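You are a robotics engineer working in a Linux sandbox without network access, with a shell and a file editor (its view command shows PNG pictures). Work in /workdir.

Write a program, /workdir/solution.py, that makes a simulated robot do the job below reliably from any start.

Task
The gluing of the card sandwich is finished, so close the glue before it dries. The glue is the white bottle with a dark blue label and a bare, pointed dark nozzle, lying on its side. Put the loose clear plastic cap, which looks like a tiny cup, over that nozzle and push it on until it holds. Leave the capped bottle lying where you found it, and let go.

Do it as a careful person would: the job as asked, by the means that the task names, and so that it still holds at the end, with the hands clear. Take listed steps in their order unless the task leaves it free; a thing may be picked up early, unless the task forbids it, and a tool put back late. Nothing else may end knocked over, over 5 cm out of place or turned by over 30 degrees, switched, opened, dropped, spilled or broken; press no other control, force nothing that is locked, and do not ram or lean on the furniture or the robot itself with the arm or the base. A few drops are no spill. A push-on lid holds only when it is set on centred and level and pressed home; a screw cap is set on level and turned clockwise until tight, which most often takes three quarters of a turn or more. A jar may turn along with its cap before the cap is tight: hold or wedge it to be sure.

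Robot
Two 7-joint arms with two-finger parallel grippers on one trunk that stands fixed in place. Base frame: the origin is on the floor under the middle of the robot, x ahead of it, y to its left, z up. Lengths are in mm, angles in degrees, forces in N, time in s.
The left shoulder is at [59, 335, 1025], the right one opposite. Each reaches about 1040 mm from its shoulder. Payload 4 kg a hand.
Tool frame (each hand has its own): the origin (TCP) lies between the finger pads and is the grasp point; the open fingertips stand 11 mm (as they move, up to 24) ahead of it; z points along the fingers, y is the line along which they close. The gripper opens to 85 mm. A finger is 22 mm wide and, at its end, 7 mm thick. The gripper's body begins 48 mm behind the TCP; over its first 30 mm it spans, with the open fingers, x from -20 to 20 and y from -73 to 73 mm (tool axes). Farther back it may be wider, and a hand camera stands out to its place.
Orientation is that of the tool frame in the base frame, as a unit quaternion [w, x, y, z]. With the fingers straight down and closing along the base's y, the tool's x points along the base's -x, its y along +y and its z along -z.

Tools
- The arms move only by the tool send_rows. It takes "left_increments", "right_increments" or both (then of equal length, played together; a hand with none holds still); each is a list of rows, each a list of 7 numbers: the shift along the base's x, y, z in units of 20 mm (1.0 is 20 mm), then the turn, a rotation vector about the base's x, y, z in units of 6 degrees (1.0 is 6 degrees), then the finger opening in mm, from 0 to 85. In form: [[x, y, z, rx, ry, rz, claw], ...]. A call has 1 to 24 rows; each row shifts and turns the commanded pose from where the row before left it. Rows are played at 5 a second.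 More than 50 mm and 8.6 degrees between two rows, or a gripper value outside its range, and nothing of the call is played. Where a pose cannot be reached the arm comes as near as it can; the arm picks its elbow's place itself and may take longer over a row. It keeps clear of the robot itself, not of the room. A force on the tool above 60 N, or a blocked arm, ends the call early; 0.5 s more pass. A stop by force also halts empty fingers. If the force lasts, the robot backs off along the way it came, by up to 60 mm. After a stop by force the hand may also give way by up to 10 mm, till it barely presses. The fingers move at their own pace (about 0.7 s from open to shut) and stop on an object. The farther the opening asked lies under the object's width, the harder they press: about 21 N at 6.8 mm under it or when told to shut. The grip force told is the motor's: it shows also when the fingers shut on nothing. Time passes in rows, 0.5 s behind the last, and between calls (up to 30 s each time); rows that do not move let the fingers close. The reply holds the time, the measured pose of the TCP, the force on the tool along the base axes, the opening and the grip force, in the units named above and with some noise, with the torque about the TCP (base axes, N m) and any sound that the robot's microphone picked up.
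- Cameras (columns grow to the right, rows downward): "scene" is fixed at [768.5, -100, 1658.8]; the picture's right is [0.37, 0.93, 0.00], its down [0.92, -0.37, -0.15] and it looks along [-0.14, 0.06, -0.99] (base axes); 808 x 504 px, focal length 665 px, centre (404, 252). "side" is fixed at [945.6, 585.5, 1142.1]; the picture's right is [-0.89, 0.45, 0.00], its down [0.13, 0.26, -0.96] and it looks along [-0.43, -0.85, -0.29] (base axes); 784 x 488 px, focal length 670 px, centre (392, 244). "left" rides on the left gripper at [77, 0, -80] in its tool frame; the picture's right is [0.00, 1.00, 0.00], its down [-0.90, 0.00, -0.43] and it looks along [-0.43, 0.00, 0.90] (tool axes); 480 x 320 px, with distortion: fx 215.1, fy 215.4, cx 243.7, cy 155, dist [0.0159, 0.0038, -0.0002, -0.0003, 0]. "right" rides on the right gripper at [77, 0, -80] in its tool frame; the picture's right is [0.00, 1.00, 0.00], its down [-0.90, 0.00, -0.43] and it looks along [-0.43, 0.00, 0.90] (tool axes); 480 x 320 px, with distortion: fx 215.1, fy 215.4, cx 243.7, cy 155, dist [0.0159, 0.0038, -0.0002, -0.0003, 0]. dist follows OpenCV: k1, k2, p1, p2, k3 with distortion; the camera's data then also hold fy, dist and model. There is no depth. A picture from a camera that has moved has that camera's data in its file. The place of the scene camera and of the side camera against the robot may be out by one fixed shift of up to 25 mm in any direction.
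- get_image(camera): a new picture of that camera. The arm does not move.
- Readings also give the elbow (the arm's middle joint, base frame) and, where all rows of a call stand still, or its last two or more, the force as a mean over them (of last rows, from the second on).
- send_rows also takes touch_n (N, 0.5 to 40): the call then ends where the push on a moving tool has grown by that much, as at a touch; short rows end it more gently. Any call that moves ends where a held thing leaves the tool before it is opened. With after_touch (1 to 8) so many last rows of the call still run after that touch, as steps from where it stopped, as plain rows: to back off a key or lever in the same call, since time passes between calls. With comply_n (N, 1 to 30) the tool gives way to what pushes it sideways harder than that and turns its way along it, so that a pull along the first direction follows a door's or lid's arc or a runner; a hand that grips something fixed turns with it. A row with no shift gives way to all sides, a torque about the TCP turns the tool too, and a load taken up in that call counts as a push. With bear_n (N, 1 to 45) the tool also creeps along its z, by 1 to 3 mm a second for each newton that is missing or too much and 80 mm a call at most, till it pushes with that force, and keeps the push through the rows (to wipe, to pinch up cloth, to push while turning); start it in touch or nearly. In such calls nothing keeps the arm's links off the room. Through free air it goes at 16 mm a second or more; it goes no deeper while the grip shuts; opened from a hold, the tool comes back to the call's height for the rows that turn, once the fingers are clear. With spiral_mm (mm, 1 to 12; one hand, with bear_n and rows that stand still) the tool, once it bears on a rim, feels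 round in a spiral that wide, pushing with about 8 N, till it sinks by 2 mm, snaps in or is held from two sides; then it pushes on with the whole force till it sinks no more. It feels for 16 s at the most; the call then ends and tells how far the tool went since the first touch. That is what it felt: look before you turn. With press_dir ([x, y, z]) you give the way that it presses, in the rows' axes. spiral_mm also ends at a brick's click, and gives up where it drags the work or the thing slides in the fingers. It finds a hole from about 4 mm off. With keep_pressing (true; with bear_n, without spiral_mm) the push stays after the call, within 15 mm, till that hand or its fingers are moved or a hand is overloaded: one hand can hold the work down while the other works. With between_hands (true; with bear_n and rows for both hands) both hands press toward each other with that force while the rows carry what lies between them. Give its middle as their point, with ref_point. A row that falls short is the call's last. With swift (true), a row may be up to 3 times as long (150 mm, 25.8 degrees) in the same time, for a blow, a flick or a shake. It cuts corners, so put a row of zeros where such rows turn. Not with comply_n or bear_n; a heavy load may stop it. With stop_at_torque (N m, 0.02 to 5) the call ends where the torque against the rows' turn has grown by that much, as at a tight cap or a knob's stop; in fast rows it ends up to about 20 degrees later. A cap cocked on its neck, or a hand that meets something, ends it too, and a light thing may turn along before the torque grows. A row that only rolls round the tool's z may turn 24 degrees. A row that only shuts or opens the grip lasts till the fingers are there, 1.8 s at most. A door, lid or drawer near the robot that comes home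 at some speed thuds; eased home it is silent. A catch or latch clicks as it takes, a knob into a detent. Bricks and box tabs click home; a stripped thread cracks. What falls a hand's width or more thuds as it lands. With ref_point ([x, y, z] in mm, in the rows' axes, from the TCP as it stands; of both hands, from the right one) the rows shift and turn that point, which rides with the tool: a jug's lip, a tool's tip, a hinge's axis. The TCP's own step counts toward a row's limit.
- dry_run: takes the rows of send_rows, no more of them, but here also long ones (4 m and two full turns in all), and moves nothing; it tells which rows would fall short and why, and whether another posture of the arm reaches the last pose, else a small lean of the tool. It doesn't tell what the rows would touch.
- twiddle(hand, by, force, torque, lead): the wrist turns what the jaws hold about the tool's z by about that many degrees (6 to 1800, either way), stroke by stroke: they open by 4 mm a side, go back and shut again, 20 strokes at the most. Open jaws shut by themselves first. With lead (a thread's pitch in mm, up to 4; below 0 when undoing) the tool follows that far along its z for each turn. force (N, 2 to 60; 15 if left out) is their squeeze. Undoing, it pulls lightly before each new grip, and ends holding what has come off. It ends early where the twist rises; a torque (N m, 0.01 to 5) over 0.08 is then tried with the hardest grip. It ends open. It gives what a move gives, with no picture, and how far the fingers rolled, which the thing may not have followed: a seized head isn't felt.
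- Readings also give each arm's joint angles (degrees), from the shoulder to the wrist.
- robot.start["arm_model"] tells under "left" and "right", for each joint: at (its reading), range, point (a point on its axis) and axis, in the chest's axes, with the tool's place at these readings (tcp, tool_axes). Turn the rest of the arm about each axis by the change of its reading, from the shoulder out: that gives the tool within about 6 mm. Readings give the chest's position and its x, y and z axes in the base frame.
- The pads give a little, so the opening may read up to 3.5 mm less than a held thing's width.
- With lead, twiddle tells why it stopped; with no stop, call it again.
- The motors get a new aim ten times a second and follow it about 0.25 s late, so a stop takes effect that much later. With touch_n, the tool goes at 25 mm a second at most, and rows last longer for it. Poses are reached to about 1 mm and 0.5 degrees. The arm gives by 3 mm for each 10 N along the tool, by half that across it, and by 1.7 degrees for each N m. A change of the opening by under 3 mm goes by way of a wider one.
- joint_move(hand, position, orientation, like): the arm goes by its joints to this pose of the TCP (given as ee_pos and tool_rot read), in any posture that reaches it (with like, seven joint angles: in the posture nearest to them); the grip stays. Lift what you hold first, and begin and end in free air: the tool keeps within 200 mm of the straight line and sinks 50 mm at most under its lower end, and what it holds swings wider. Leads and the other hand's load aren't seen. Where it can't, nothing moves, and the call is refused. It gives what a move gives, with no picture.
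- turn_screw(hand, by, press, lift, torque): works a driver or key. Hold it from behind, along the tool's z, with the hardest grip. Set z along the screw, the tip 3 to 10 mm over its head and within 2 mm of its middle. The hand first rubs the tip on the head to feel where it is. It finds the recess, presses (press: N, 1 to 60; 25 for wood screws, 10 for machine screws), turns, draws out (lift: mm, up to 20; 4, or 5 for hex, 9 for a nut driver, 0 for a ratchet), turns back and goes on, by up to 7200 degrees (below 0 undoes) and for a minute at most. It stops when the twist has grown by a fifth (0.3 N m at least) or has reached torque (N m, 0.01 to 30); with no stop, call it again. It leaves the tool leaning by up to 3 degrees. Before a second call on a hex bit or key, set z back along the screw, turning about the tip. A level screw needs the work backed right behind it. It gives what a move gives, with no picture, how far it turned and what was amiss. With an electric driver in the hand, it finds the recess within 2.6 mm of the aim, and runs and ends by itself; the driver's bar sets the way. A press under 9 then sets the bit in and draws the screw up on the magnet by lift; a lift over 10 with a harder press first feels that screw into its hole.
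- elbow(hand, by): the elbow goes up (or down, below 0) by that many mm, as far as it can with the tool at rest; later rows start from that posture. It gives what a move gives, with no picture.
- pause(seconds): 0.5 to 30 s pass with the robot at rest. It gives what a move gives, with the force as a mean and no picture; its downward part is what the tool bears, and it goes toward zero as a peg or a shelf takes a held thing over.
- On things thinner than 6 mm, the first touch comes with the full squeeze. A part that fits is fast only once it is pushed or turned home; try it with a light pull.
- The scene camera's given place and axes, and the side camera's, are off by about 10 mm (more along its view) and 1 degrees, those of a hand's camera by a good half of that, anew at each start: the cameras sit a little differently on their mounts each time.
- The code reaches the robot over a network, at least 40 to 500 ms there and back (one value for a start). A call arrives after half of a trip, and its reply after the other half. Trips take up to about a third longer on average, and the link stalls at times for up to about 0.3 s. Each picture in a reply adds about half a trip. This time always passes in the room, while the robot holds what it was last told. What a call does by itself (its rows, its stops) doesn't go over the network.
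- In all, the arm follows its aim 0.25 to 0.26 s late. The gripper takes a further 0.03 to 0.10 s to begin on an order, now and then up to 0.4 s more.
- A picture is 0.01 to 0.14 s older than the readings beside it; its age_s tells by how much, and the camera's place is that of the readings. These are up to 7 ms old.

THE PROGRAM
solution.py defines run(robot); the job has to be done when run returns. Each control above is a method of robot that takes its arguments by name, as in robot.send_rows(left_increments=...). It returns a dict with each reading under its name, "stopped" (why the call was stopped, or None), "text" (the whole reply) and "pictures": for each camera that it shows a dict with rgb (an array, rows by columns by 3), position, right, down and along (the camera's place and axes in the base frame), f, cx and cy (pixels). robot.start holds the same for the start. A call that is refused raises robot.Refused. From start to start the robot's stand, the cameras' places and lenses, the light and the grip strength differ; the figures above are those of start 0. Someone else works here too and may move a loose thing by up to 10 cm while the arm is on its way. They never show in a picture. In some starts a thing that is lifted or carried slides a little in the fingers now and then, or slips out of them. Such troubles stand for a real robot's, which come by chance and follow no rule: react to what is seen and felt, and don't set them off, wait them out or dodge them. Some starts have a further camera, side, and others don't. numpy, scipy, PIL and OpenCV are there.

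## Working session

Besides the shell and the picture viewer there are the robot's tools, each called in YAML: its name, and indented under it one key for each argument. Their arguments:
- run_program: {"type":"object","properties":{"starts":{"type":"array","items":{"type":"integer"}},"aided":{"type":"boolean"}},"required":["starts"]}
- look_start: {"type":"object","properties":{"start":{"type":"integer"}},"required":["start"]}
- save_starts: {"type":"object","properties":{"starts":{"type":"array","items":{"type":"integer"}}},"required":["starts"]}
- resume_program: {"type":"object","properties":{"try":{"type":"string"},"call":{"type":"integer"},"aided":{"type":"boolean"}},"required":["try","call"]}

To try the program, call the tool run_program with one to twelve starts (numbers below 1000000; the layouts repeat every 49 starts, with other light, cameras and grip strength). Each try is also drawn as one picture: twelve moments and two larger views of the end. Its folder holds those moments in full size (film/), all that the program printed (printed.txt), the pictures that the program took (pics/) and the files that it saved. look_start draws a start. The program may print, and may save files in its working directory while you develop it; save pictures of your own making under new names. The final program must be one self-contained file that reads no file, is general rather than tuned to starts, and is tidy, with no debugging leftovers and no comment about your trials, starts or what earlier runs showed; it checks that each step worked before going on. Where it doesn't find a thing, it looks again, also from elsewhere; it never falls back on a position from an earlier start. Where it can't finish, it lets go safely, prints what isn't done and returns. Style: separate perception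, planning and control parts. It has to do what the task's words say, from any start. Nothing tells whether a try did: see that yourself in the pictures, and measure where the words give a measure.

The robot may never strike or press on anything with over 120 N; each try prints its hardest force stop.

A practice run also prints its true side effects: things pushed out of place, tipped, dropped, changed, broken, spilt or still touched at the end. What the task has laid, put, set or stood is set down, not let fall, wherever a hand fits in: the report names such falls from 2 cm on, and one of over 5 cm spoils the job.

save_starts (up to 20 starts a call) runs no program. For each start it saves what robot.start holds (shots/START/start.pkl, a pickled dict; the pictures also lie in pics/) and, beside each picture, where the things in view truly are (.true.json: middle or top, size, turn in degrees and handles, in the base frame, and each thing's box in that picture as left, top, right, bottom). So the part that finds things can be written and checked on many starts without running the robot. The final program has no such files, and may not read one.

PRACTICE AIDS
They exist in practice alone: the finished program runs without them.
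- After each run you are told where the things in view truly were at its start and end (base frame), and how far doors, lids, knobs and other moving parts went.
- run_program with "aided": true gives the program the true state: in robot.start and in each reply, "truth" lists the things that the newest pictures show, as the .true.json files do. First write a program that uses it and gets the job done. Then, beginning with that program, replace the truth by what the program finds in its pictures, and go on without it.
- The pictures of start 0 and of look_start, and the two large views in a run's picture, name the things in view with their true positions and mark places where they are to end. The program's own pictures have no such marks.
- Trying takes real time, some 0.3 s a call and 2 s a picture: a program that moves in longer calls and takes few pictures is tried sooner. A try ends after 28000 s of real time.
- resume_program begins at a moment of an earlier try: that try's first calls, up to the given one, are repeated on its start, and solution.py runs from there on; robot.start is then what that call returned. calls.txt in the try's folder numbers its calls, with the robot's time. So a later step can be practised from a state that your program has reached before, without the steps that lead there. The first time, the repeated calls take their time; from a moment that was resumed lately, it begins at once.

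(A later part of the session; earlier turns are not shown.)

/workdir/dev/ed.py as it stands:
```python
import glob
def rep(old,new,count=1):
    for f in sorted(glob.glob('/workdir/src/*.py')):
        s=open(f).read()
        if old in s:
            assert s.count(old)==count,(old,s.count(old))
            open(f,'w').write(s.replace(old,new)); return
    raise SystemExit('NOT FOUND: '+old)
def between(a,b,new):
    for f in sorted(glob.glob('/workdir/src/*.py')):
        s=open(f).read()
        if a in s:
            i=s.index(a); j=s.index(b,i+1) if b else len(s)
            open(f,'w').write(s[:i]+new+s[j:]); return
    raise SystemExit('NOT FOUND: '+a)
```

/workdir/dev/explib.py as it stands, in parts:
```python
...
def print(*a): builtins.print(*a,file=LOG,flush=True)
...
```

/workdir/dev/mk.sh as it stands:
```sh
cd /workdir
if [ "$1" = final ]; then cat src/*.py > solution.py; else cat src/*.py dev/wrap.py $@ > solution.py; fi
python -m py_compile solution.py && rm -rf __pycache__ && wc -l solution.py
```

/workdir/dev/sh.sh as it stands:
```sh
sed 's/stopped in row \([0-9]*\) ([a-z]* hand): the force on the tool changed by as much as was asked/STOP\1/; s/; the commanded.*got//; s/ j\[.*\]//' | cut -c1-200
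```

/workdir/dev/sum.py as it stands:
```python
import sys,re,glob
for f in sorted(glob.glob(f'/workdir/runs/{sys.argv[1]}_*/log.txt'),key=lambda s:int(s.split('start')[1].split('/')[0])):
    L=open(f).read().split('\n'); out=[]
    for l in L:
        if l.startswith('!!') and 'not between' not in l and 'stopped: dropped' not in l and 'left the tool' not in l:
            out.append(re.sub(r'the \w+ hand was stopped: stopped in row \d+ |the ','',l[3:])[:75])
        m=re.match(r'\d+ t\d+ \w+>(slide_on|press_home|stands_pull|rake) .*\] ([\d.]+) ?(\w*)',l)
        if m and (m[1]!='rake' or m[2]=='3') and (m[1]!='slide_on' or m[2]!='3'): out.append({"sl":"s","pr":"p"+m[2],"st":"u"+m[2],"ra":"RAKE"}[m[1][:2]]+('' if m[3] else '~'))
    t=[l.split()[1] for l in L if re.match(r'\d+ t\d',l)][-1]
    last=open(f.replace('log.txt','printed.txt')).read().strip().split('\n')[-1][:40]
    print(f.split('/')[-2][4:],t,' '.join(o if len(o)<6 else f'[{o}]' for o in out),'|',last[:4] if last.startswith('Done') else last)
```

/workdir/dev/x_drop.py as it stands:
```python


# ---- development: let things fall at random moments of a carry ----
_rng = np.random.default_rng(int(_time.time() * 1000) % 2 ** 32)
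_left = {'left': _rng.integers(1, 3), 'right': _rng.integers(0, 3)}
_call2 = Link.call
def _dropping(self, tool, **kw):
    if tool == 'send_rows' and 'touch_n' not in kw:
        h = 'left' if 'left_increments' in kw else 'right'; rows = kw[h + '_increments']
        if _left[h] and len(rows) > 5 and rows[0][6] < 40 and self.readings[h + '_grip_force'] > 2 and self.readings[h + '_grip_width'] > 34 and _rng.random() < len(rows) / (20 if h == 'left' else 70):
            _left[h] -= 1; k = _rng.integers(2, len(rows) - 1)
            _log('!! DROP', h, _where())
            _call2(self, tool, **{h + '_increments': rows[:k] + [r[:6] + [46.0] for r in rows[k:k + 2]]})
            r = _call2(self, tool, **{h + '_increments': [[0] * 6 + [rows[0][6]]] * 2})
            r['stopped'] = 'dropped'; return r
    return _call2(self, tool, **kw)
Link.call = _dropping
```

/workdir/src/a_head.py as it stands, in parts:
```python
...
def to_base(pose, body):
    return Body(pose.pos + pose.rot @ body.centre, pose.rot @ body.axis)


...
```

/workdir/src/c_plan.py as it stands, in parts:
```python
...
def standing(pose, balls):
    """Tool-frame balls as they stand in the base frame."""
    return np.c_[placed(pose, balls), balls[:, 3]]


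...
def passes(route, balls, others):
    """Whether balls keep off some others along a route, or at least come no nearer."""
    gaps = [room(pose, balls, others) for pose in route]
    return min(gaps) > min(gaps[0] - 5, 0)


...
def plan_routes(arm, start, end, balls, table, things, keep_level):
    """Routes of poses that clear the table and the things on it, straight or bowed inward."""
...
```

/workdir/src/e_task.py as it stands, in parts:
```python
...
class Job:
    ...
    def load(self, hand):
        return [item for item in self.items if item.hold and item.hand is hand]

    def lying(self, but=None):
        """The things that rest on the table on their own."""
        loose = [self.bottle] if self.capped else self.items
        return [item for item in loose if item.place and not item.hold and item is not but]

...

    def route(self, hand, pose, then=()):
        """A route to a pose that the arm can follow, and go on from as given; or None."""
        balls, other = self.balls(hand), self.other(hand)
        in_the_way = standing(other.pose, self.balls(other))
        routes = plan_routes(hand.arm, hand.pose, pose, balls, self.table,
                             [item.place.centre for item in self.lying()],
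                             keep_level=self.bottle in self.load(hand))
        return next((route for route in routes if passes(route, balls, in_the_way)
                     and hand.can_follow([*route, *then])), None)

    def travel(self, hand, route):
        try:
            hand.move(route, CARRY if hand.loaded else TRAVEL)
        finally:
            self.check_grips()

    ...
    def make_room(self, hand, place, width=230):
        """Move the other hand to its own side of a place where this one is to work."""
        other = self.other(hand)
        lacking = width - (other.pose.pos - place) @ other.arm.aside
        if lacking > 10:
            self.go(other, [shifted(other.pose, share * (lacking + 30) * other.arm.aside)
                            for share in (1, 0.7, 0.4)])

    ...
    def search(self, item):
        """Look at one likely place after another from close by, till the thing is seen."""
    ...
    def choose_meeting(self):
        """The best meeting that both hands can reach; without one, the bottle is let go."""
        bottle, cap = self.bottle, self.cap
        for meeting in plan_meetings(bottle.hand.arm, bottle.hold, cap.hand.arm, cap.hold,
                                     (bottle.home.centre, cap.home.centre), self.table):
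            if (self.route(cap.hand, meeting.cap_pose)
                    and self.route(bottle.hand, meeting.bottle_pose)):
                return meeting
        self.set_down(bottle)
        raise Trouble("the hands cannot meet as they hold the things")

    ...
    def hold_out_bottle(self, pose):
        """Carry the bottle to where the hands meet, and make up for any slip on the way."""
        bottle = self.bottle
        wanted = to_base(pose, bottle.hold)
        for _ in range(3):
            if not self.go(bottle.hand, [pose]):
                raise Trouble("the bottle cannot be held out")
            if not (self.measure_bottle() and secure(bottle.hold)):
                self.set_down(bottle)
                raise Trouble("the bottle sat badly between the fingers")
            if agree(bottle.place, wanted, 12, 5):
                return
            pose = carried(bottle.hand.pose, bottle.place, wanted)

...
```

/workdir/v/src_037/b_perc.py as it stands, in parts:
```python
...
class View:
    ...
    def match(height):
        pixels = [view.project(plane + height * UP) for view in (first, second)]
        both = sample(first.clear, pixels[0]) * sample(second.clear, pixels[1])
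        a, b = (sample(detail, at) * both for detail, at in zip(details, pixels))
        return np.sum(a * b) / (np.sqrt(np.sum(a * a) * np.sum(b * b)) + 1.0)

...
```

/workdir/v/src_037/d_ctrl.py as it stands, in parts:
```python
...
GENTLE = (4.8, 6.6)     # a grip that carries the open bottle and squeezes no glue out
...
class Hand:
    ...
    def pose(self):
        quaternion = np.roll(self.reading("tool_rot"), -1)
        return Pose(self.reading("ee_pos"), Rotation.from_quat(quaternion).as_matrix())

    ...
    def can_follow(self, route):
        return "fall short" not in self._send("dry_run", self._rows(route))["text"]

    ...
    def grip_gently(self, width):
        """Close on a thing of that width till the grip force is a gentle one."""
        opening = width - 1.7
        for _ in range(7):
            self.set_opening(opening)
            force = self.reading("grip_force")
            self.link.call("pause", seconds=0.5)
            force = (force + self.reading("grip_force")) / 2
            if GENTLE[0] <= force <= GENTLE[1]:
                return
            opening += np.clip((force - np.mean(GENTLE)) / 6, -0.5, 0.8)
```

```bash
cd /workdir && python dev/sum.py 038 | cut -c1-420; grep -H " gap \|other arm" runs/038_*/log.txt | sed 's/runs.038_//; s/.log.txt//' | sh dev/sh.sh | head -20; for f in runs/038_*/log.txt; do grep "find_resting.*bottle" $f | sed -n '1p;$p' | cut -c1-90 | tr '\n' '|'; echo; done; grep -h "inspect_cap>make_room" runs/038_*/log.txt | cut -c1-100
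```

```text
start0 t677 [STRAY cap (782.2 -394.8 778.8)] [STRAYED] [take>search cap was not found] s s p13 u3 | Done
start1 t764 [STRAY bottle (772.3 456.8 777.4)] [STRAYED] [reach_over>search bottle was not found] s p13 p18 u3 | Done
start2 t541 [STRAY cap (824.6 -400.3 781.0)] [STRAYED] [hover_over>make_room right hand fell short] [reach_over>rake left hand cannot reach cap] s s s s s [slide_on>sight_collar cap has slid between fingers] s p13 p18~ u3 | Done
start3 t422 [STRAY bottle (807.5 372.5 780.1)] [STRAYED] [reach_over>rake right hand cannot reach bottle] s p13 u3 | Done
start4 t491 [STRAY cap (786.1 -353.1 783.9)] [STRAYED] [reach_over>rake left hand cannot reach cap] s p13 p18 u3 | Done
start5 t426 [STRAY bottle (794.9 405.1 776.2)] [STRAYED] [reach_over>rake right hand cannot reach bottle] s s s p13 p18 u3 | Done
start0:  join>bring_together gap 97 18 18 
start0:  join>bring_together gap 94 18 18 
start1:  join>bring_together gap 99 19 19 
start2:  join>bring_together gap 97 19 19 
start2:  bring_together>choose_meeting gap 28 19 19 
start2:  join>bring_together gap 97 18 18 
start3:  join>bring_together gap 96 19 19 
start4:  join>bring_together gap 96 18 18 
start5:  join>bring_together gap 95 18 18 
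  8 find_resting 4.8s bottle (767.0 -220.6 778.3) h52 p-0 0.30 next 0.29 0.29 T(791.0 -213|  310 find_resting 1.3s bottle (793.0 -211.9 780.5) h-113 p0 0.55 next 0.30 0.28 T(792.0 -|
  9 find_resting 5.1s bottle (750.4 -218.0 776.2) h100 p-0 0.31 next 0.24 0.18 T(741.0 -21|  349 find_resting 1.3s bottle (740.0 -212.1 779.0) h-114 p0 0.60 next 0.36 0.26 T(739.0 -|
  9 find_resting 4.9s bottle (790.0 -106.8 782.4) h-113 p-0 0.57 next 0.29 0.28 T(791.0 -1|  322 find_resting 1.3s bottle (791.7 -113.0 777.2) h-114 p0 0.46 next 0.32 0.25 T(791.0 -|
  10 find_resting 4.6s bottle (837.8 -154.7 780.0) h-114 p-0 0.61 next 0.26 0.25 T(841.0 -|  233 find_resting 1.4s bottle (844.1 -162.3 778.5) h-114 p-0 0.50 next 0.30 0.25 T(843.0 |
  9 find_resting 5.2s bottle (742.7 -134.0 786.5) h-117 p-0 0.26 next 0.25 0.18 T(741.0 -1|  273 find_resting 1.3s bottle (739.8 -163.7 778.5) h-114 p0 0.50 next 0.29 0.29 T(738.0 -|
  9 find_resting 4.8s bottle (801.6 -126.0 774.8) h66 p0 0.25 next 0.24 0.21 T(791.0 -163.|  226 find_resting 1.2s bottle (793.7 -161.4 779.4) h-113 p0 0.59 next 0.29 0.27 T(793.0 -|
```

View /workdir/runs/038_start1/film.png

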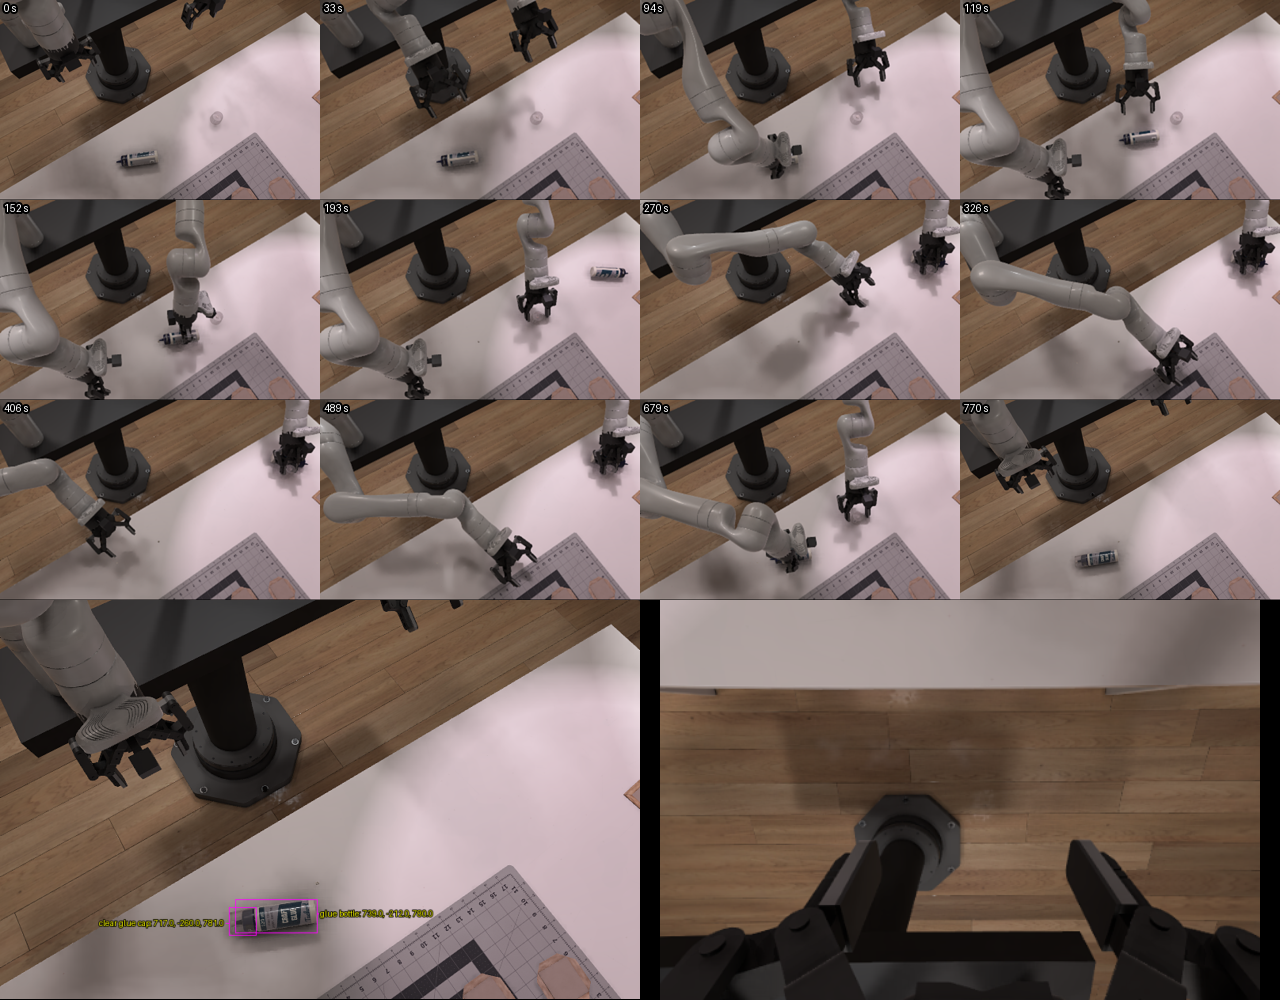

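```bash
cd /workdir && ls runs/038_start1/film | tr '\n' ' '; grep "fetch>take\|take\b" runs/038_start1/log.txt | grep -v dry | grep "ask3" | sh dev/sh.sh | cut -c1-120; python - <<'EOF'
import cv2,glob,numpy as np
fs=sorted(glob.glob('/workdir/runs/038_start1/film/*'))
fs=[f for f in fs if f.endswith(('png','jpg'))]
ims=[]
for f in [fs[2],fs[5],fs[11]]:
    im=cv2.imread(f); h,w=im.shape[:2]; cx,cy=int(w*158/320),int(h*141/200)
    ims.append(cv2.resize(im[cy-50:cy+50,cx-60:cx+60],None,fx=3.5,fy=3.5,interpolation=cv2.INTER_CUBIC))
cv2.imwrite('/workdir/v/m.png',np.hstack(ims))
EOF
```

```text
00_0s.png 01_33s.png 02_94s.png 03_119s.png 04_152s.png 05_193s.png 06_270s.png 07_326s.png 08_406s.png 09_489s.png 10_679s.png 11_770s.png 21 t81 fetch>take R n3 (748.0 -200.4 790.3) F(-0.1 0.3 0.0) ask37.3 w38.8 g3.8 og0.0    
23 t84 fetch>take R n3 (748.0 -200.4 790.3) F(-0.1 0.7 0.8) ask37.0 w38.8 g4.5 og0.0    
25 t87 fetch>take R n3 (748.0 -200.4 790.3) F(0.7 0.8 0.4) ask36.8 w38.8 g8.3 og0.1    
27 t90 fetch>take R n3 (748.0 -200.4 790.3) F(-0.3 0.2 0.0) ask37.2 w38.8 g6.3 og0.1    
48 t135 _stray>take L n3 (757.3 -36.5 795.7) F(0.2 -0.5 0.0) ask37.3 w39.3 g4.4 og0.1    
50 t138 _stray>take L n3 (757.3 -36.5 795.7) F(-0.4 0.0 1.1) ask37.1 w39.3 g4.8 og0.0    
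52 t141 _stray>take L n3 (757.3 -36.5 795.8) F(-0.1 -0.2 -0.5) ask36.9 w39.3 g8.1 og0.1    
54 t144 _stray>take L n3 (757.3 -36.5 795.8) F(0.5 0.4 -0.2) ask37.3 w39.3 g8.4 og0.0    
56 t147 _stray>take L n3 (757.3 -36.5 795.7) F(-1.0 -0.4 -0.3) ask37.8 w39.3 g3.9 og0.1    
58 t150 _stray>take L n3 (757.3 -36.5 795.7) F(-0.6 -0.2 -0.5) ask37.5 w39.3 g3.9 og0.1    
60 t153 _stray>take L n3 (757.3 -36.5 795.8) F(0.4 -0.4 0.4) ask37.2 w39.3 g8.0 og0.1    
78 t195 fetch>take L n3 (762.8 106.0 791.5) F(0.3 -0.9 0.2) ask32.0 w40.5 g29.4 og0.0    
271 t590 fetch>take L n3 (727.3 481.1 792.1) F(0.1 0.5 0.5) ask37.3 w39.1 g5.7 og0.1    
293 t639 fetch>take R n3 (761.8 -43.5 789.6) F(0.1 0.7 0.0) ask37.3 w39.3 g4.5 og0.0    
295 t642 fetch>take R n3 (761.8 -43.5 789.6) F(-0.2 0.5 0.6) ask37.1 w39.3 g4.1 og0.0    
297 t645 fetch>take R n3 (761.8 -43.5 789.6) F(-0.1 0.6 0.5) ask36.8 w39.3 g8.3 og0.1    
299 t648 fetch>take R n3 (761.8 -43.5 789.6) F(-0.4 0.4 0.5) ask37.3 w39.3 g6.3 og0.1    
313 t681 fetch>take L n3 (763.3 106.4 790.6) F(1.2 -0.4 0.0) ask32.0 w40.1 g29.2 og6.6    
```

View /workdir/v/m.png

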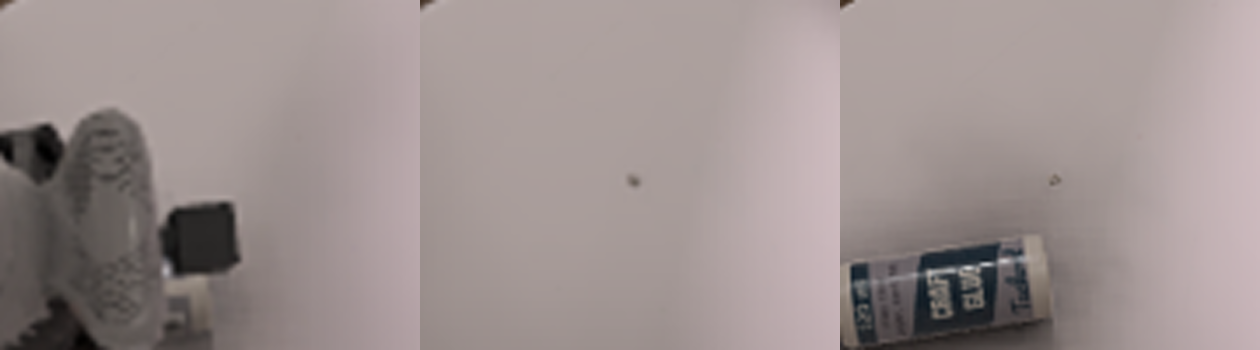

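```bash
cd /workdir && cat > /tmp/e6.py <<'EOF'
from ed import *
rep('''        """Close on a thing of that width till the grip force is a gentle one."""
        opening = width - 1.7
        for _ in range(7):
''','''        """Close on a thing of that width till the grip is gentle; rather too loose than tight."""
        opening = width - 1.7
        for least in np.linspace(GENTLE[0], 2.8, 12):
''')
rep("            if GENTLE[0] <= force <= GENTLE[1]:","            if least <= force <= GENTLE[1]:")
between('''    def route(self, hand, pose, then=()):''','''    def travel(self''','''    def routes(self, hand, pose):
        return plan_routes(hand.arm, hand.pose, pose, self.balls(hand), self.table,
                           [item.place.centre for item in self.lying()],
                           keep_level=self.bottle in self.load(hand))

    def reaches(self, hand, pose):
        return any(hand.can_follow(route) for route in self.routes(hand, pose))

    def route(self, hand, pose, then=()):
        """A route past the other hand that the arm can follow, and go on from; or None."""
        balls, other = self.balls(hand), self.other(hand)
        in_the_way = standing(other.pose, self.balls(other))
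        free = (route for route in self.routes(hand, pose) if passes(route, balls, in_the_way))
        return next((route for route in free if hand.can_follow([*route, *then])), None)

''')
rep('''            if (self.route(cap.hand, meeting.cap_pose)
                    and self.route(bottle.hand, meeting.bottle_pose)):
''','''            if (self.reaches(cap.hand, meeting.cap_pose)
                    and self.reaches(bottle.hand, meeting.bottle_pose)):
''')
rep('''        wanted = to_base(pose, bottle.hold)
''','''        wanted = to_base(pose, bottle.hold)
        self.make_room(bottle.hand, pose.pos, 160)
''')
EOF
PYTHONPATH=dev python /tmp/e6.py && sh dev/mk.sh dev/x_drop.py; awk 'length>100' src/*.py
```

```text
1652 solution.py
```

run_program:
  starts: [37,42,12,13,14,15]
  aided: true

```text
start 37: the program ran to its end; ended at 934 s after 550 calls; force stops 0; side effects: glue bottle/cap tipped; picture: runs/039_start37/film.png
truly, at the start (base frame, mm): glue bottle middle [841.0, -163.0, 779.0], turned 155.0 degrees; clear glue cap middle [870.0, 150.0, 779.0], turned -90.0 degrees
truly, at the end (base frame, mm): glue bottle middle [847.0, -163.0, 780.0], turned 169.0 degrees; clear glue cap middle [871.0, 151.0, 779.0], turned 18.0 degrees
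truly, parts that move: inner tile bottom flap turns from 180 (shut) to 0 (open) degrees: 12.1 at the start, 12.1 to 12.1 on the way, 12.1 at the end; inner tile right flap turns from 180 (shut) to 0 (open) degrees: 28.1 at the start, 28.1 to 28.1 on the way, 28.1 at the end; outer tile bottom flap turns from 180 (shut) to 0 (open) degrees: 10.1 at the start, 10.1 to 10.1 on the way, 10.1 at the end; inner tile left flap turns from 180 (shut) to 0 (open) degrees: 16.1 at the start, 16.1 to 16.1 on the way, 16.1 at the end; outer tile right flap turns from 180 (shut) to 0 (open) degrees: 14.1 at the start, 14.1 to 14.1 on the way, 14.1 at the end; outer tile left flap turns from 180 (shut) to 0 (open) degrees: 9.1 at the start, 9.1 to 9.1 on the way, 9.1 at the end; inner tile top flap turns from 180 (shut) to 0 (open) degrees: 34.1 at the start, 34.1 to 34.1 on the way, 34.1 at the end; outer tile top flap turns from 180 (shut) to 0 (open) degrees: 30.1 at the start, 30.1 to 30.1 on the way, 30.1 at the end
Trouble: the bottle is not between the fingers.
Trouble: the cap is not between the fingers.
Trouble: the bottle is not between the fingers.
Trouble: the left hand fell short.
Trouble: the left hand cannot reach the cap.
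Trouble: the cap is not between the fingers.
Trouble: the cap was not turned the right way.
Trouble: the cap was not turned the right way.
Trouble: the cap was not turned the right way.
Trouble: the cap was not turned the right way.
Not done: the cap is not on the glue bottle.

start 42: the program ran to its end; ended at 186 s after 106 calls; force stops 0; side effects: none; picture: runs/039_start42/film.png
truly, at the start (base frame, mm): glue bottle middle [741.0, -163.0, 779.0], turned 155.0 degrees; clear glue cap middle [770.0, 150.0, 779.0], turned -90.0 degrees
truly, at the end (base frame, mm): glue bottle middle [742.0, -164.0, 780.0], turned 156.0 degrees; clear glue cap middle [721.0, -213.0, 781.0], turned 156.0 degrees
truly, parts that move: inner tile bottom flap turns from 180 (shut) to 0 (open) degrees: 12.1 at the start, 12.1 to 12.1 on the way, 12.1 at the end; inner tile right flap turns from 180 (shut) to 0 (open) degrees: 28.1 at the start, 28.1 to 28.1 on the way, 28.1 at the end; outer tile bottom flap turns from 180 (shut) to 0 (open) degrees: 10.2 at the start, 10.2 to 10.2 on the way, 10.2 at the end; inner tile left flap turns from 180 (shut) to 0 (open) degrees: 16.1 at the start, 16.1 to 16.1 on the way, 16.1 at the end; outer tile right flap turns from 180 (shut) to 0 (open) degrees: 14.1 at the start, 14.1 to 14.1 on the way, 14.1 at the end; outer tile left flap turns from 180 (shut) to 0 (open) degrees: 9.2 at the start, 9.2 to 9.2 on the way, 9.2 at the end; inner tile top flap turns from 180 (shut) to 0 (open) degrees: 34.1 at the start, 34.1 to 34.1 on the way, 34.1 at the end
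Done: the glue is closed and lies where it was found.

start 12: the program ran to its end; ended at 461 s after 277 calls; force stops 0; side effects: none; picture: runs/039_start12/film.png
truly, at the start (base frame, mm): glue bottle middle [791.0, -213.0, 779.0], turned 155.0 degrees; clear glue cap middle [820.0, 100.0, 779.0], turned -90.0 degrees
truly, at the end (base frame, mm): glue bottle middle [794.0, -215.0, 780.0], turned 156.0 degrees; clear glue cap middle [772.0, -264.0, 781.0], turned 156.0 degrees
truly, parts that move: inner tile bottom flap turns from 180 (shut) to 0 (open) degrees: 12.1 at the start, 12.1 to 12.1 on the way, 12.1 at the end; inner tile right flap turns from 180 (shut) to 0 (open) degrees: 28.1 at the start, 28.1 to 28.1 on the way, 28.1 at the end; outer tile bottom flap turns from 180 (shut) to 0 (open) degrees: 10.1 at the start, 10.1 to 10.1 on the way, 10.1 at the end; inner tile left flap turns from 180 (shut) to 0 (open) degrees: 16.1 at the start, 16.1 to 16.1 on the way, 16.1 at the end; outer tile right flap turns from 180 (shut) to 0 (open) degrees: 14.1 at the start, 14.1 to 14.1 on the way, 14.1 at the end; outer tile left flap turns from 180 (shut) to 0 (open) degrees: 9.1 at the start, 9.1 to 9.1 on the way, 9.1 at the end; inner tile top flap turns from 180 (shut) to 0 (open) degrees: 34.1 at the start, 34.1 to 34.1 on the way, 34.1 at the end; outer tile top flap turns from 180 (shut) to 0 (open) degrees: 30.1 at the start, 30.1 to 30.1 on the way, 30.1 at the end
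Trouble: the cap is not between the fingers.
Trouble: the left hand was stopped: dropped.
Trouble: the cap is not between the fingers.
Trouble: the bottle is not between the fingers.
Trouble: the left hand was stopped: stopped in row 24 (left hand): the held thing left the tool; the commanded pose is now the measured one.
Trouble: the bottle is not between the fingers.
Done: the glue is closed and lies where it was found.

start 13: the program ran to its end; ended at 222 s after 119 calls; force stops 0; side effects: none; picture: runs/039_start13/film.png
truly, at the start (base frame, mm): glue bottle middle [741.0, -213.0, 779.0], turned 155.0 degrees; clear glue cap middle [770.0, 100.0, 779.0], turned -90.0 degrees; printed box card middle [943.0, -270.0, 762.0], turned -108.0 degrees
truly, at the end (base frame, mm): glue bottle middle [741.0, -212.0, 780.0], turned 156.0 degrees; clear glue cap middle [719.0, -261.0, 781.0], turned 156.0 degrees
truly, parts that move: inner tile bottom flap turns from 180 (shut) to 0 (open) degrees: 12.1 at the start, 12.1 to 12.1 on the way, 12.1 at the end; inner tile right flap turns from 180 (shut) to 0 (open) degrees: 28.1 at the start, 28.1 to 28.1 on the way, 28.1 at the end; outer tile bottom flap turns from 180 (shut) to 0 (open) degrees: 10.1 at the start, 10.1 to 10.1 on the way, 10.1 at the end; inner tile left flap turns from 180 (shut) to 0 (open) degrees: 16.1 at the start, 16.1 to 16.1 on the way, 16.1 at the end; outer tile right flap turns from 180 (shut) to 0 (open) degrees: 14.1 at the start, 14.1 to 14.1 on the way, 14.1 at the end; outer tile left flap turns from 180 (shut) to 0 (open) degrees: 9.1 at the start, 9.1 to 9.1 on the way, 9.1 at the end; inner tile top flap turns from 180 (shut) to 0 (open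) degrees: 34.1 at the start, 34.1 to 34.1 on the way, 34.1 at the end
Trouble: the cap is not between the fingers.
Trouble: the cap is not between the fingers.
Done: the glue is closed and lies where it was found.

start 14: the program ran to its end; ended at 892 s after 406 calls; force stops 0; side effects: glue bottle/cap tipped; glue bottle/cap on the floor; picture: runs/039_start14/film.png
truly, at the start (base frame, mm): glue bottle middle [791.0, -113.0, 779.0], turned 155.0 degrees; clear glue cap middle [820.0, 200.0, 779.0], turned -90.0 degrees
truly, at the end (base frame, mm): glue bottle middle [796.0, -116.0, 779.0], turned 156.0 degrees
truly, parts that move: inner tile bottom flap turns from 180 (shut) to 0 (open) degrees: 12.1 at the start, 12.1 to 12.1 on the way, 12.1 at the end; inner tile right flap turns from 180 (shut) to 0 (open) degrees: 28.1 at the start, 28.1 to 28.1 on the way, 28.1 at the end; outer tile bottom flap turns from 180 (shut) to 0 (open) degrees: 10.1 at the start, 10.1 to 10.1 on the way, 10.1 at the end; inner tile left flap turns from 180 (shut) to 0 (open) degrees: 16.1 at the start, 16.1 to 16.1 on the way, 16.1 at the end; outer tile right flap turns from 180 (shut) to 0 (open) degrees: 14.1 at the start, 14.1 to 14.1 on the way, 14.1 at the end; inner tile top flap turns from 180 (shut) to 0 (open) degrees: 34.1 at the start, 34.1 to 34.1 on the way, 34.1 at the end; outer tile left flap turns from 180 (shut) to 0 (open) degrees: 9.1 at the start, 9.1 to 9.1 on the way, 9.1 at the end; outer tile top flap turns from 180 (shut) to 0 (open) degrees: 30.1 at the start, 30.1 to 30.1 on the way, 30.1 at the end
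Trouble: the bottle is not between the fingers.
Trouble: the cap is not between the fingers.
Trouble: the cap was not found.
Trouble: the cap was not found.
Trouble: the cap was not found.
Trouble: the cap was not found.
Trouble: the cap was not found.
Not done: the cap is not on the glue bottle.

start 15: the program ran to its end; ended at 1509 s after 746 calls; force stops 0; side effects: glue bottle/cap tipped; glue bottle/cap on the floor; glue bottle was pushed out of place; picture: runs/039_start15/film.png
truly, at the start (base frame, mm): glue bottle middle [841.0, -163.0, 779.0], turned 155.0 degrees; clear glue cap middle [870.0, 150.0, 779.0], turned -90.0 degrees
truly, at the end (base frame, mm): glue bottle middle [857.0, -8.0, 780.0], turned 158.0 degrees
truly, parts that move: inner tile bottom flap turns from 180 (shut) to 0 (open) degrees: 12.1 at the start, 12.1 to 12.1 on the way, 12.1 at the end; inner tile right flap turns from 180 (shut) to 0 (open) degrees: 28.1 at the start, 28.1 to 28.1 on the way, 28.1 at the end; outer tile bottom flap turns from 180 (shut) to 0 (open) degrees: 10.1 at the start, 10.1 to 10.1 on the way, 10.1 at the end; inner tile left flap turns from 180 (shut) to 0 (open) degrees: 16.1 at the start, 16.1 to 16.1 on the way, 16.1 at the end; outer tile right flap turns from 180 (shut) to 0 (open) degrees: 14.1 at the start, 14.1 to 14.1 on the way, 14.1 at the end; outer tile left flap turns from 180 (shut) to 0 (open) degrees: 9.1 at the start, 9.1 to 9.1 on the way, 9.1 at the end; inner tile top flap turns from 180 (shut) to 0 (open) degrees: 34.1 at the start, 34.1 to 34.1 on the way, 34.1 at the end; heat tool switch slides from 0 (shut) to 9 (open) mm: 0 at the start, 0 to 0 on the way, 0 at the end
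Trouble: the cap is not between the fingers.
Trouble: the bottle is not between the fingers.
Trouble: the cap was not found.
Trouble: the cap was not found.
Trouble: the bottle is not between the fingers.
Trouble: the cap was not found.
Trouble: the cap was not found.
Trouble: the cap was not found.
Trouble: the bottle is not between the fingers.
Trouble: the bottle did not stay in its place.
Trouble: the bottle did not stay in its place.
Trouble: the bottle did not stay in its place.
Trouble: the bottle did not stay in its place.
Trouble: the bottle is not between the fingers.
Trouble: the bottle did not stay in its place.
Not done: the cap is not on the glue bottle.
Not done: the bottle was not seen lying where it was found.
```

```bash
cd /workdir && python dev/sum.py 039 | cut -c1-330; echo; grep "plan_grasps\|!!\|find_resting.*cap" runs/039_start37/log.txt | sed -n '/cannot reach/,$p' | sh dev/sh.sh | cut -c1-130 | head -22; echo; for s in 14 15; do grep -v " dry \|find_mount" runs/039_start$s/log.txt | grep -B3 -A2 "DROP left" | sh dev/sh.sh | cut -c1-150; grep "find_resting.*cap" runs/039_start$s/log.txt | grep -o "T(.*" | uniq | tr '\n' ' '; echo; done
```

```text
start12 t458 [DROP left bring_together>inspect_cap] [DROP left bring_together>inspect_cap] [DROP right bring_together>hold_out_bottle] s p13 p18~ [join>press_home left hand fell short] s p13 u3 | Done
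start13 t218 [DROP left bring_together>inspect_cap] [DROP left bring_together>inspect_cap] s p13 u3 | Done
start14 t889 [DROP right bring_together>hold_out_bottle] [DROP left join>bring_together] [take>search cap was not found] [take>search cap was not found] [take>search cap was not found] [take>search cap was not found] [take>search cap was not found] | Not done: the cap is not on the glue bot
start15 t1505 [DROP left join>bring_together] [DROP right examine>make_room] [take>search cap was not found] RAKE~ RAKE~ [reach_over>search cap was not found] [DROP right hover_over>make_room] [reach_over>search cap was not found] [reach_over>search cap was not found] [reach_over>search cap was not found] [persist>put_back bottl
start37 t932 [DROP left bring_together>inspect_cap] [reach_over>rake left hand fell short] [reach_over>rake left hand cannot reach cap] RAKE~ [DROP left fetch>set_down] [close_bottle>fetch cap was not turned right way] [close_bottle>fetch cap was not turned right way] [close_bottle>fetch cap was not turned right way] [close_bott
start42 t184 s p13 p18~ u3 | Done

!! reach_over>rake the left hand cannot reach the cap
  205 find_resting 2.4s cap (966.4 -62.2 777.7) h-137 p3 0.37 next 0.31 0.22 T(965.0 -62.0 779.0) y121.0 t93 #205
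  208 find_resting 2.2s cap (966.0 -62.0 778.8) h-137 p3 0.47 next 0.29 0.08 T(965.0 -62.0 779.0) y121.0 t93 #208
  208 plan_grasps 0.1s 26.5 o64 z(0.6 0.6 -0.5) (0.0 0.0 13.0) h180 p-60
  211 find_resting 1.5s cap (966.0 -61.6 778.9) h-137 p3 0.43 next 0.24 0.20 T(965.0 -62.0 779.0) y121.0 t93 #211
  228 find_resting 2.4s cap (857.1 -5.6 778.5) h-122 p3 0.64 next 0.58 0.22 T(856.0 -6.0 780.0) y130.0 t93 #228
  231 find_resting 2.5s cap (855.6 -6.3 779.6) h-120 p3 0.64 next 0.43 0.20 T(856.0 -6.0 780.0) y130.0 t93 #231
  231 plan_grasps 0.1s 
  231 plan_grasps 0.1s 
  243 find_resting 1.9s cap (825.6 14.5 778.1) h-127 p3 0.65 next 0.40 0.23 T(825.0 14.0 779.0) y145.0 t93 #243
  243 plan_grasps 0.0s 
  243 plan_grasps 0.1s 25.6 o64 z(0.2 -0.2 -0.9) (0.0 0.0 13.0) h0 p0
  246 find_resting 0.9s cap (823.7 13.8 778.2) h-126 p3 0.68 next 0.40 0.15 T(825.0 14.0 779.0) y145.0 t93 #246
!! DROP left fetch>set_down
!! fetch>set_down the left hand was stopped: dropped
!! set_down>check_grips the cap is not between the fingers
  258 find_resting 1.6s cap (831.0 14.0 777.5) h-123 p3 0.67 next 0.45 0.15 T(829.0 14.0 780.0) y148.0 t93 #258
  258 plan_grasps 0.0s 
  258 plan_grasps 0.1s 25.9 o64 z(0.3 -0.2 -0.9) (0.0 0.0 13.0) h0 p0
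  261 find_resting 1.0s cap (828.1 13.0 778.7) h-123 p3 0.69 next 0.44 0.16 T(829.0 14.0 780.0) y148.0 t93 #261
  274 find_resting 1.9s cap (879.3 158.7 778.0) h-24 p90 0.67 next 0.49 0.40 T(878.0 159.0 779.0) y-172.0 t180 #274
  274 plan_grasps 0.0s 

  90 find_held_bottle 0.9s (798.6 -36.8 802.5) h90 p8 0.74 slid(-1.0 -0.1 -1.6) 0.4 T(798.0 -36.0 802.0) y-2.0 t82 #90
  secure off -1.0 past 3.6
  join>bring_together gap 99 18 18 
!! DROP left join>bring_together
92 t163 join>bring_together L n4 (790.6 115.4 825.7) F(-0.3 0.0 0.3) ask46.0 w45.8 g0.1 og4.2    
93 t164 join>bring_together L n2 (790.6 115.6 825.6) F(-0.8 0.0 -0.2) ask32.0 w31.9 g0.1 og4.3    
T(820.0 200.0 779.0) y-90.0 t0 #13 T(820.0 200.0 779.0) y-90.0 t0 #16 T(820.0 200.0 779.0) y-90.0 t0 #19 T(797.0 161.0 812.0) y-35.0 t59 #90 
  55 find_held_bottle 0.9s (848.6 -83.3 802.9) h120 p7 0.67 slid(-0.1 -0.1 0.3) 0.6 T(848.0 -82.0 803.0) y56.0 t82 #55
  secure off -2.2 past 6.5
  join>bring_together gap 95 19 19 
!! DROP left join>bring_together
57 t105 join>bring_together L n7 (779.1 26.5 825.6) F(-0.1 0.3 0.1) ask46.0 w45.6 g0.0 og5.5    
58 t106 join>bring_together L n2 (779.0 26.5 825.6) F(-0.6 -0.6 -0.3) ask32.0 w31.7 g0.2 og6.8   thud 
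T(870.0 150.0 779.0) y-90.0 t0 #13 T(870.0 150.0 779.0) y-90.0 t0 #16 T(870.0 150.0 779.0) y-90.0 t0 #19 T(752.0 85.0 811.0) y-19.0 t59 #55 
```

```bash
cd /workdir && cat > dev/falls.py <<'EOF'
import glob,re,math
for f in sorted(glob.glob('runs/0[1-9]*/log.txt')):
    if f[5:8] in ('033',): continue
    L=open(f).read().split('\n')
    for i,l in enumerate(L):
        if l.startswith('!!') and 'cap is not between' in l:
            forced=any('DROP' in x for x in L[i-5:i])
            prev=[x for x in L[:i] if re.match(r'\d+ t\d+ \S+ L ',x)][-1].split()
            n=int(prev[0]); p=(float(prev[5][1:]),float(prev[6]))
            T=[]
            for x in L[i:]:
                m=re.search(r'cap .* T\((\S+) (\S+) (\S+)\) y(\S+) t(\S+) #(\d+)',x)
                if m and int(m[6])>n: T.append(m)
                if '>take' in x and 'ask32' in x: break
            e=(float(T[-1][1]),float(T[-1][2])) if T else None
            print(f[5:-8].replace('_start','/'),'F' if forced else 'N',prev[2].split('>')[-1][:7],f'z{prev[7][:3]}', f'{e[0]-p[0]:.0f},{e[1]-p[1]:.0f} t{T[-1][5]}' if e else 'LOST',end=' | ')
EOF
python dev/falls.py
```

```text
012/0 N bring_t z822 19,-44 t93 | 012/9 N bring_t z825 41,47 t180 | 014/16 N inspect z804 116,-5 t178 | 014/16 N inspect z821 236,72 t93 | 014/9 N inspect z812 50,5 t0 | 018/16 N inspect z822 51,12 t180 | 018/16 N set_dow z802 67,12 t93 | 018/2 N inspect z811 52,-7 t0 | 018/3 F inspect z816 16,-23 t0 | 022/18 F inspect z821 43,-127 t93 | 022/19 F inspect z808 24,-10 t0 | 022/20 F inspect z818 16,-36 t0 | 022/21 F inspect z810 30,-7 t0 | 022/21 F inspect z819 27,-14 t0 | 022/22 F inspect z816 39,-18 t0 | 022/23 F inspect z812 23,-13 t0 | 022/9 F inspect z809 22,-11 t0 | 022/9 F inspect z820 14,-27 t0 | 022/9 N inspect z821 41,-61 t0 | 023/33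 N bring_t z824 -1,-26 t0 | 027/25 N inspect z808 31,-13 t0 | 027/25 F inspect z812 14,-27 t0 | 027/26 F bring_t z826 LOST | 027/27 F inspect z813 19,-20 t0 | 027/28 F inspect z809 16,-17 t0 | 027/29 N inspect z806 42,-11 t0 | 027/29 F inspect z816 12,-24 t0 | 027/33 F inspect z808 25,-8 t0 | 028/26 N _lose z821 100,-56 t93 | 034/1247 N set_dow z820 17,-8 t0 | 034/1247 N bring_t z817 28,28 t180 | 035/10 F bring_t z816 176,161 t94 | 035/1045 F inspect z809 16,-15 t0 | 035/1045 N inspect z824 58,15 t180 | 035/1045 N inspect z816 119,32 t93 | 035/11 F inspect z806 32,-1 t0 | 035/11 F inspect z809 25,-6 t0 | 035/136 F inspect z810 14,-22 t0 | 035/136 N inspect z807 41,-34 t0 | 035/6 F inspect z816 6,-31 t0 | 035/7 F inspect z818 19,-46 t0 | 035/7 N bring_t z825 127,22 t96 | 035/8 F inspect z811 15,-13 t0 | 035/8 F bring_t z825 LOST | 035/9 F inspect z820 34,-23 t0 | 035/9 N bring_t z819 13,-73 t93 | 036/11 N _lose z819 9,-153 t93 | 038/0 N bring_t z826 -45,441 t93 | 038/0 N inspect z818 62,11 t93 | 039/12 F inspect z815 17,-20 t0 | 039/12 N set_dow z829 33,-21 t0 | 039/13 F inspect z810 30,-13 t0 | 039/13 F inspect z809 25,-11 t0 | 039/14 F bring_t z825 LOST | 039/15 F bring_t z825 LOST | 039/37 F inspect z821 114,-188 t93 | 039/37 F set_dow z800 -3,-35 t93 | 
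```

```bash
cd /workdir && grep "plan_grasps\|find_resting.*cap" runs/039_start37/log.txt | awk '$1>=274' | grep -v "s $" | cut -c1-110 | head -9; echo; grep -v " dry \|find_mount" runs/039_start15/log.txt | grep "find_resting.*cap\|plan_grasps\|rake.* 3 " | grep -B3 -A2 "plan_grasps" | awk '$1>60' | sh dev/sh.sh | cut -c1-86 | head -24; echo; grep "press_home\|mend\|depth" runs/039_start12/log.txt | cut -c1-150 | head -12; grep plan_meet runs/039_start12/log.txt
```

```text
  274 find_resting 1.9s cap (879.3 158.7 778.0) h-24 p90 0.67 next 0.49 0.40 T(878.0 159.0 779.0) y-172.0 t180
  274 plan_grasps 0.2s 24.5 o64 z(0.7 -0.1 -0.7) (0.0 0.0 13.0) h0 p-45
  277 find_resting 0.9s cap (878.8 158.9 777.4) h84 p90 0.72 next 0.45 0.25 T(878.0 159.0 779.0) y-172.0 t180 
  292 find_resting 1.9s cap (868.2 152.8 778.7) h120 p3 0.72 next 0.42 0.19 T(868.0 153.0 779.0) y17.0 t93 #29
  292 plan_grasps 0.2s 23.9 o64 z(0.4 -0.7 -0.5) (0.0 0.0 13.0) h180 p-60
  295 find_resting 1.0s cap (867.7 152.3 778.8) h121 p3 0.66 next 0.43 0.42 T(868.0 153.0 779.0) y17.0 t93 #29
  308 find_resting 2.0s cap (870.4 148.6 779.3) h120 p3 0.74 next 0.43 0.17 T(870.0 148.0 780.0) y-1.0 t93 #30
  308 plan_grasps 0.2s 23.9 o64 z(0.4 -0.7 -0.5) (0.0 0.0 13.0) h180 p-60
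  311 find_resting 1.1s cap (869.5 147.9 779.3) h121 p3 0.66 next 0.48 0.45 T(870.0 148.0 780.0) y-1.0 t93 #31

  69 find_resting 1.5s cap (712.2 55.8 780.4) h-2 p90 0.39 next 0.23 0.22 T(752.0 85.0
  72 find_resting 1.4s cap (668.4 -30.6 780.6) h7 p-90 0.36 next 0.24 0.21 T(752.0 85.
  136 find_resting 2.1s cap (843.9 -120.3 779.7) h113 p3 0.16 next 0.13 0.12 T(752.0 8
  139 find_resting 2.1s cap (889.0 -201.5 779.3) h114 p3 0.22 next 0.21 0.15 T(752.0 8
  139 find_resting 3.7s cap (840.6 -119.5 781.1) h120 p3 0.19 next 0.15 0.14 T(752.0 8
  139 plan_grasps 0.1s 
144 t315 reach_over>rake R n19 (804.9 -137.6 824.9) F(-0.3 -0.1 -0.5) ask4.0 w3.4 g0.1
  151 find_resting 2.1s cap (838.4 -172.2 782.3) h118 p3 0.28 next 0.28 0.27 T(752.0 8
  157 find_resting 2.2s cap (841.5 -175.0 782.3) h-69 p3 0.28 next 0.27 0.24 T(752.0 8
  160 find_resting 1.8s cap (868.7 -218.8 781.0) h-63 p3 0.20 next 0.19 0.16 T(752.0 8
  160 find_resting 4.0s cap (838.7 -164.3 780.7) h-60 p3 0.20 next 0.17 0.14 T(752.0 8
  160 plan_grasps 0.1s 
165 t354 reach_over>rake R n19 (803.5 -183.4 824.1) F(0.2 0.6 -0.5) ask4.0 w2.8 g0.1 o
  172 find_resting 1.9s cap (844.1 -239.7 780.7) h170 p3 0.10 next 0.09 0.08 T(752.0 8
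  246 find_resting 2.1s cap (664.3 -99.7 780.9) h-93 p3 0.18 next 0.17 0.14 T(752.0 85
  249 find_resting 1.9s cap (832.6 -198.2 781.3) h126 p3 0.18 next 0.17 0.14 T(752.0 8
  249 find_resting 3.9s cap (801.3 -159.3 777.3) h-53 p3 0.18 next 0.15 0.15 T(752.0 8
  254 plan_grasps 0.8s 8.0 o64 z(0.4 -0.2 -0.9) (-15.7 0.0 10.5) h180 p-22
  266 plan_grasps 0.1s 4.8 o64 z(0.4 -0.6 -0.7) (-1.4 0.0 13.4) h180 p45
  270 find_resting 1.3s cap (820.1 -208.8 773.1) h-57 p3 0.50 next 0.41 0.32 T(752.0 8
  274 find_resting 1.5s cap (813.3 -195.8 779.1) h170 p90 0.13 next 0.13 0.12 T(752.0 
  280 find_resting 1.9s cap (816.9 -201.2 778.5) h-48 p3 0.20 next 0.19 0.17 T(752.0 8
  283 find_resting 1.8s cap (757.3 -61.6 779.8) h-111 p3 0.14 next 0.14 0.14 T(752.0 8
  283 find_resting 3.6s cap (814.1 -197.8 778.2) h-64 p3 0.22 next 0.16 0.15 T(752.0 8

  depth 14.2
156 t234 join>press_home R n3 (795.1 -154.5 814.6) F(1.0 1.1 -1.6) ask33.2 w38.7 g13.4 og18.2 j[47, -14, 54, -96]    
157 t235 join>press_home R n3 (795.1 -154.5 814.1) F(-0.3 0.2 -1.6) ask29.9 w38.7 g22.1 og18.1 j[47, -14, 54, -96]    
158 t238 join>press_home L n12 (797.1 -85.3 814.2) F(0.4 0.5 -0.6) ask32.0 w40.2 g17.9 og22.4 j[64, 90, -24, -175] 13 stopped in row 10 (left hand): t
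  depth 17.0
159 t240 join>press_home L n15 (800.2 -98.1 811.0) F(-1.0 11.1 1.1) ask32.0 w40.2 g18.4 og22.4 j[63, 91, -21, -176] 18   SHORT
!! join>press_home the left hand fell short
  depth 15.9
245 t402 join>press_home R n3 (794.9 -155.9 812.7) F(-0.5 -0.6 -1.6) ask33.1 w39.0 g13.4 og19.7 j[48, -26, 56, -90]    
246 t404 join>press_home R n3 (794.9 -155.9 812.3) F(0.2 -0.5 -0.8) ask29.8 w39.0 g22.2 og20.1 j[48, -26, 56, -90]    
247 t406 join>press_home L n12 (794.6 -87.0 815.4) F(1.7 -0.2 -0.6) ask32.0 w40.1 g20.7 og22.4 j[66, 32, -75, 137] 13 stopped in row 10 (left hand): t
  40 plan_meetings 0.2s 2.4 (798.5 -135.3 803.0) h100 p8 zb(0.3 -0.1 -0.9) zc(0.6 -0.6 -0.5)
  62 plan_meetings 0.2s 2.4 (798.5 -135.3 803.3) h100 p8 zb(0.3 -0.1 -0.9) zc(0.6 -0.6 -0.5)
  72 plan_meetings 0.1s 2.4 (798.5 -135.3 803.3) h100 p8 zb(0.3 -0.1 -0.9) zc(0.6 -0.6 -0.5)
  102 plan_meetings 0.2s 2.4 (798.5 -135.3 803.7) h100 p8 zb(0.3 -0.1 -0.9) zc(0.6 -0.6 -0.5)
  141 plan_meetings 0.2s 1.9 (798.5 -135.3 802.7) h90 p8 zb(0.3 0.1 -1.0) zc(0.5 -0.7 -0.5)
  228 plan_meetings 0.1s 1.9 (798.5 -135.3 801.7) h90 p8 zb(0.3 0.1 -1.0) zc(0.5 -0.6 -0.6)
```

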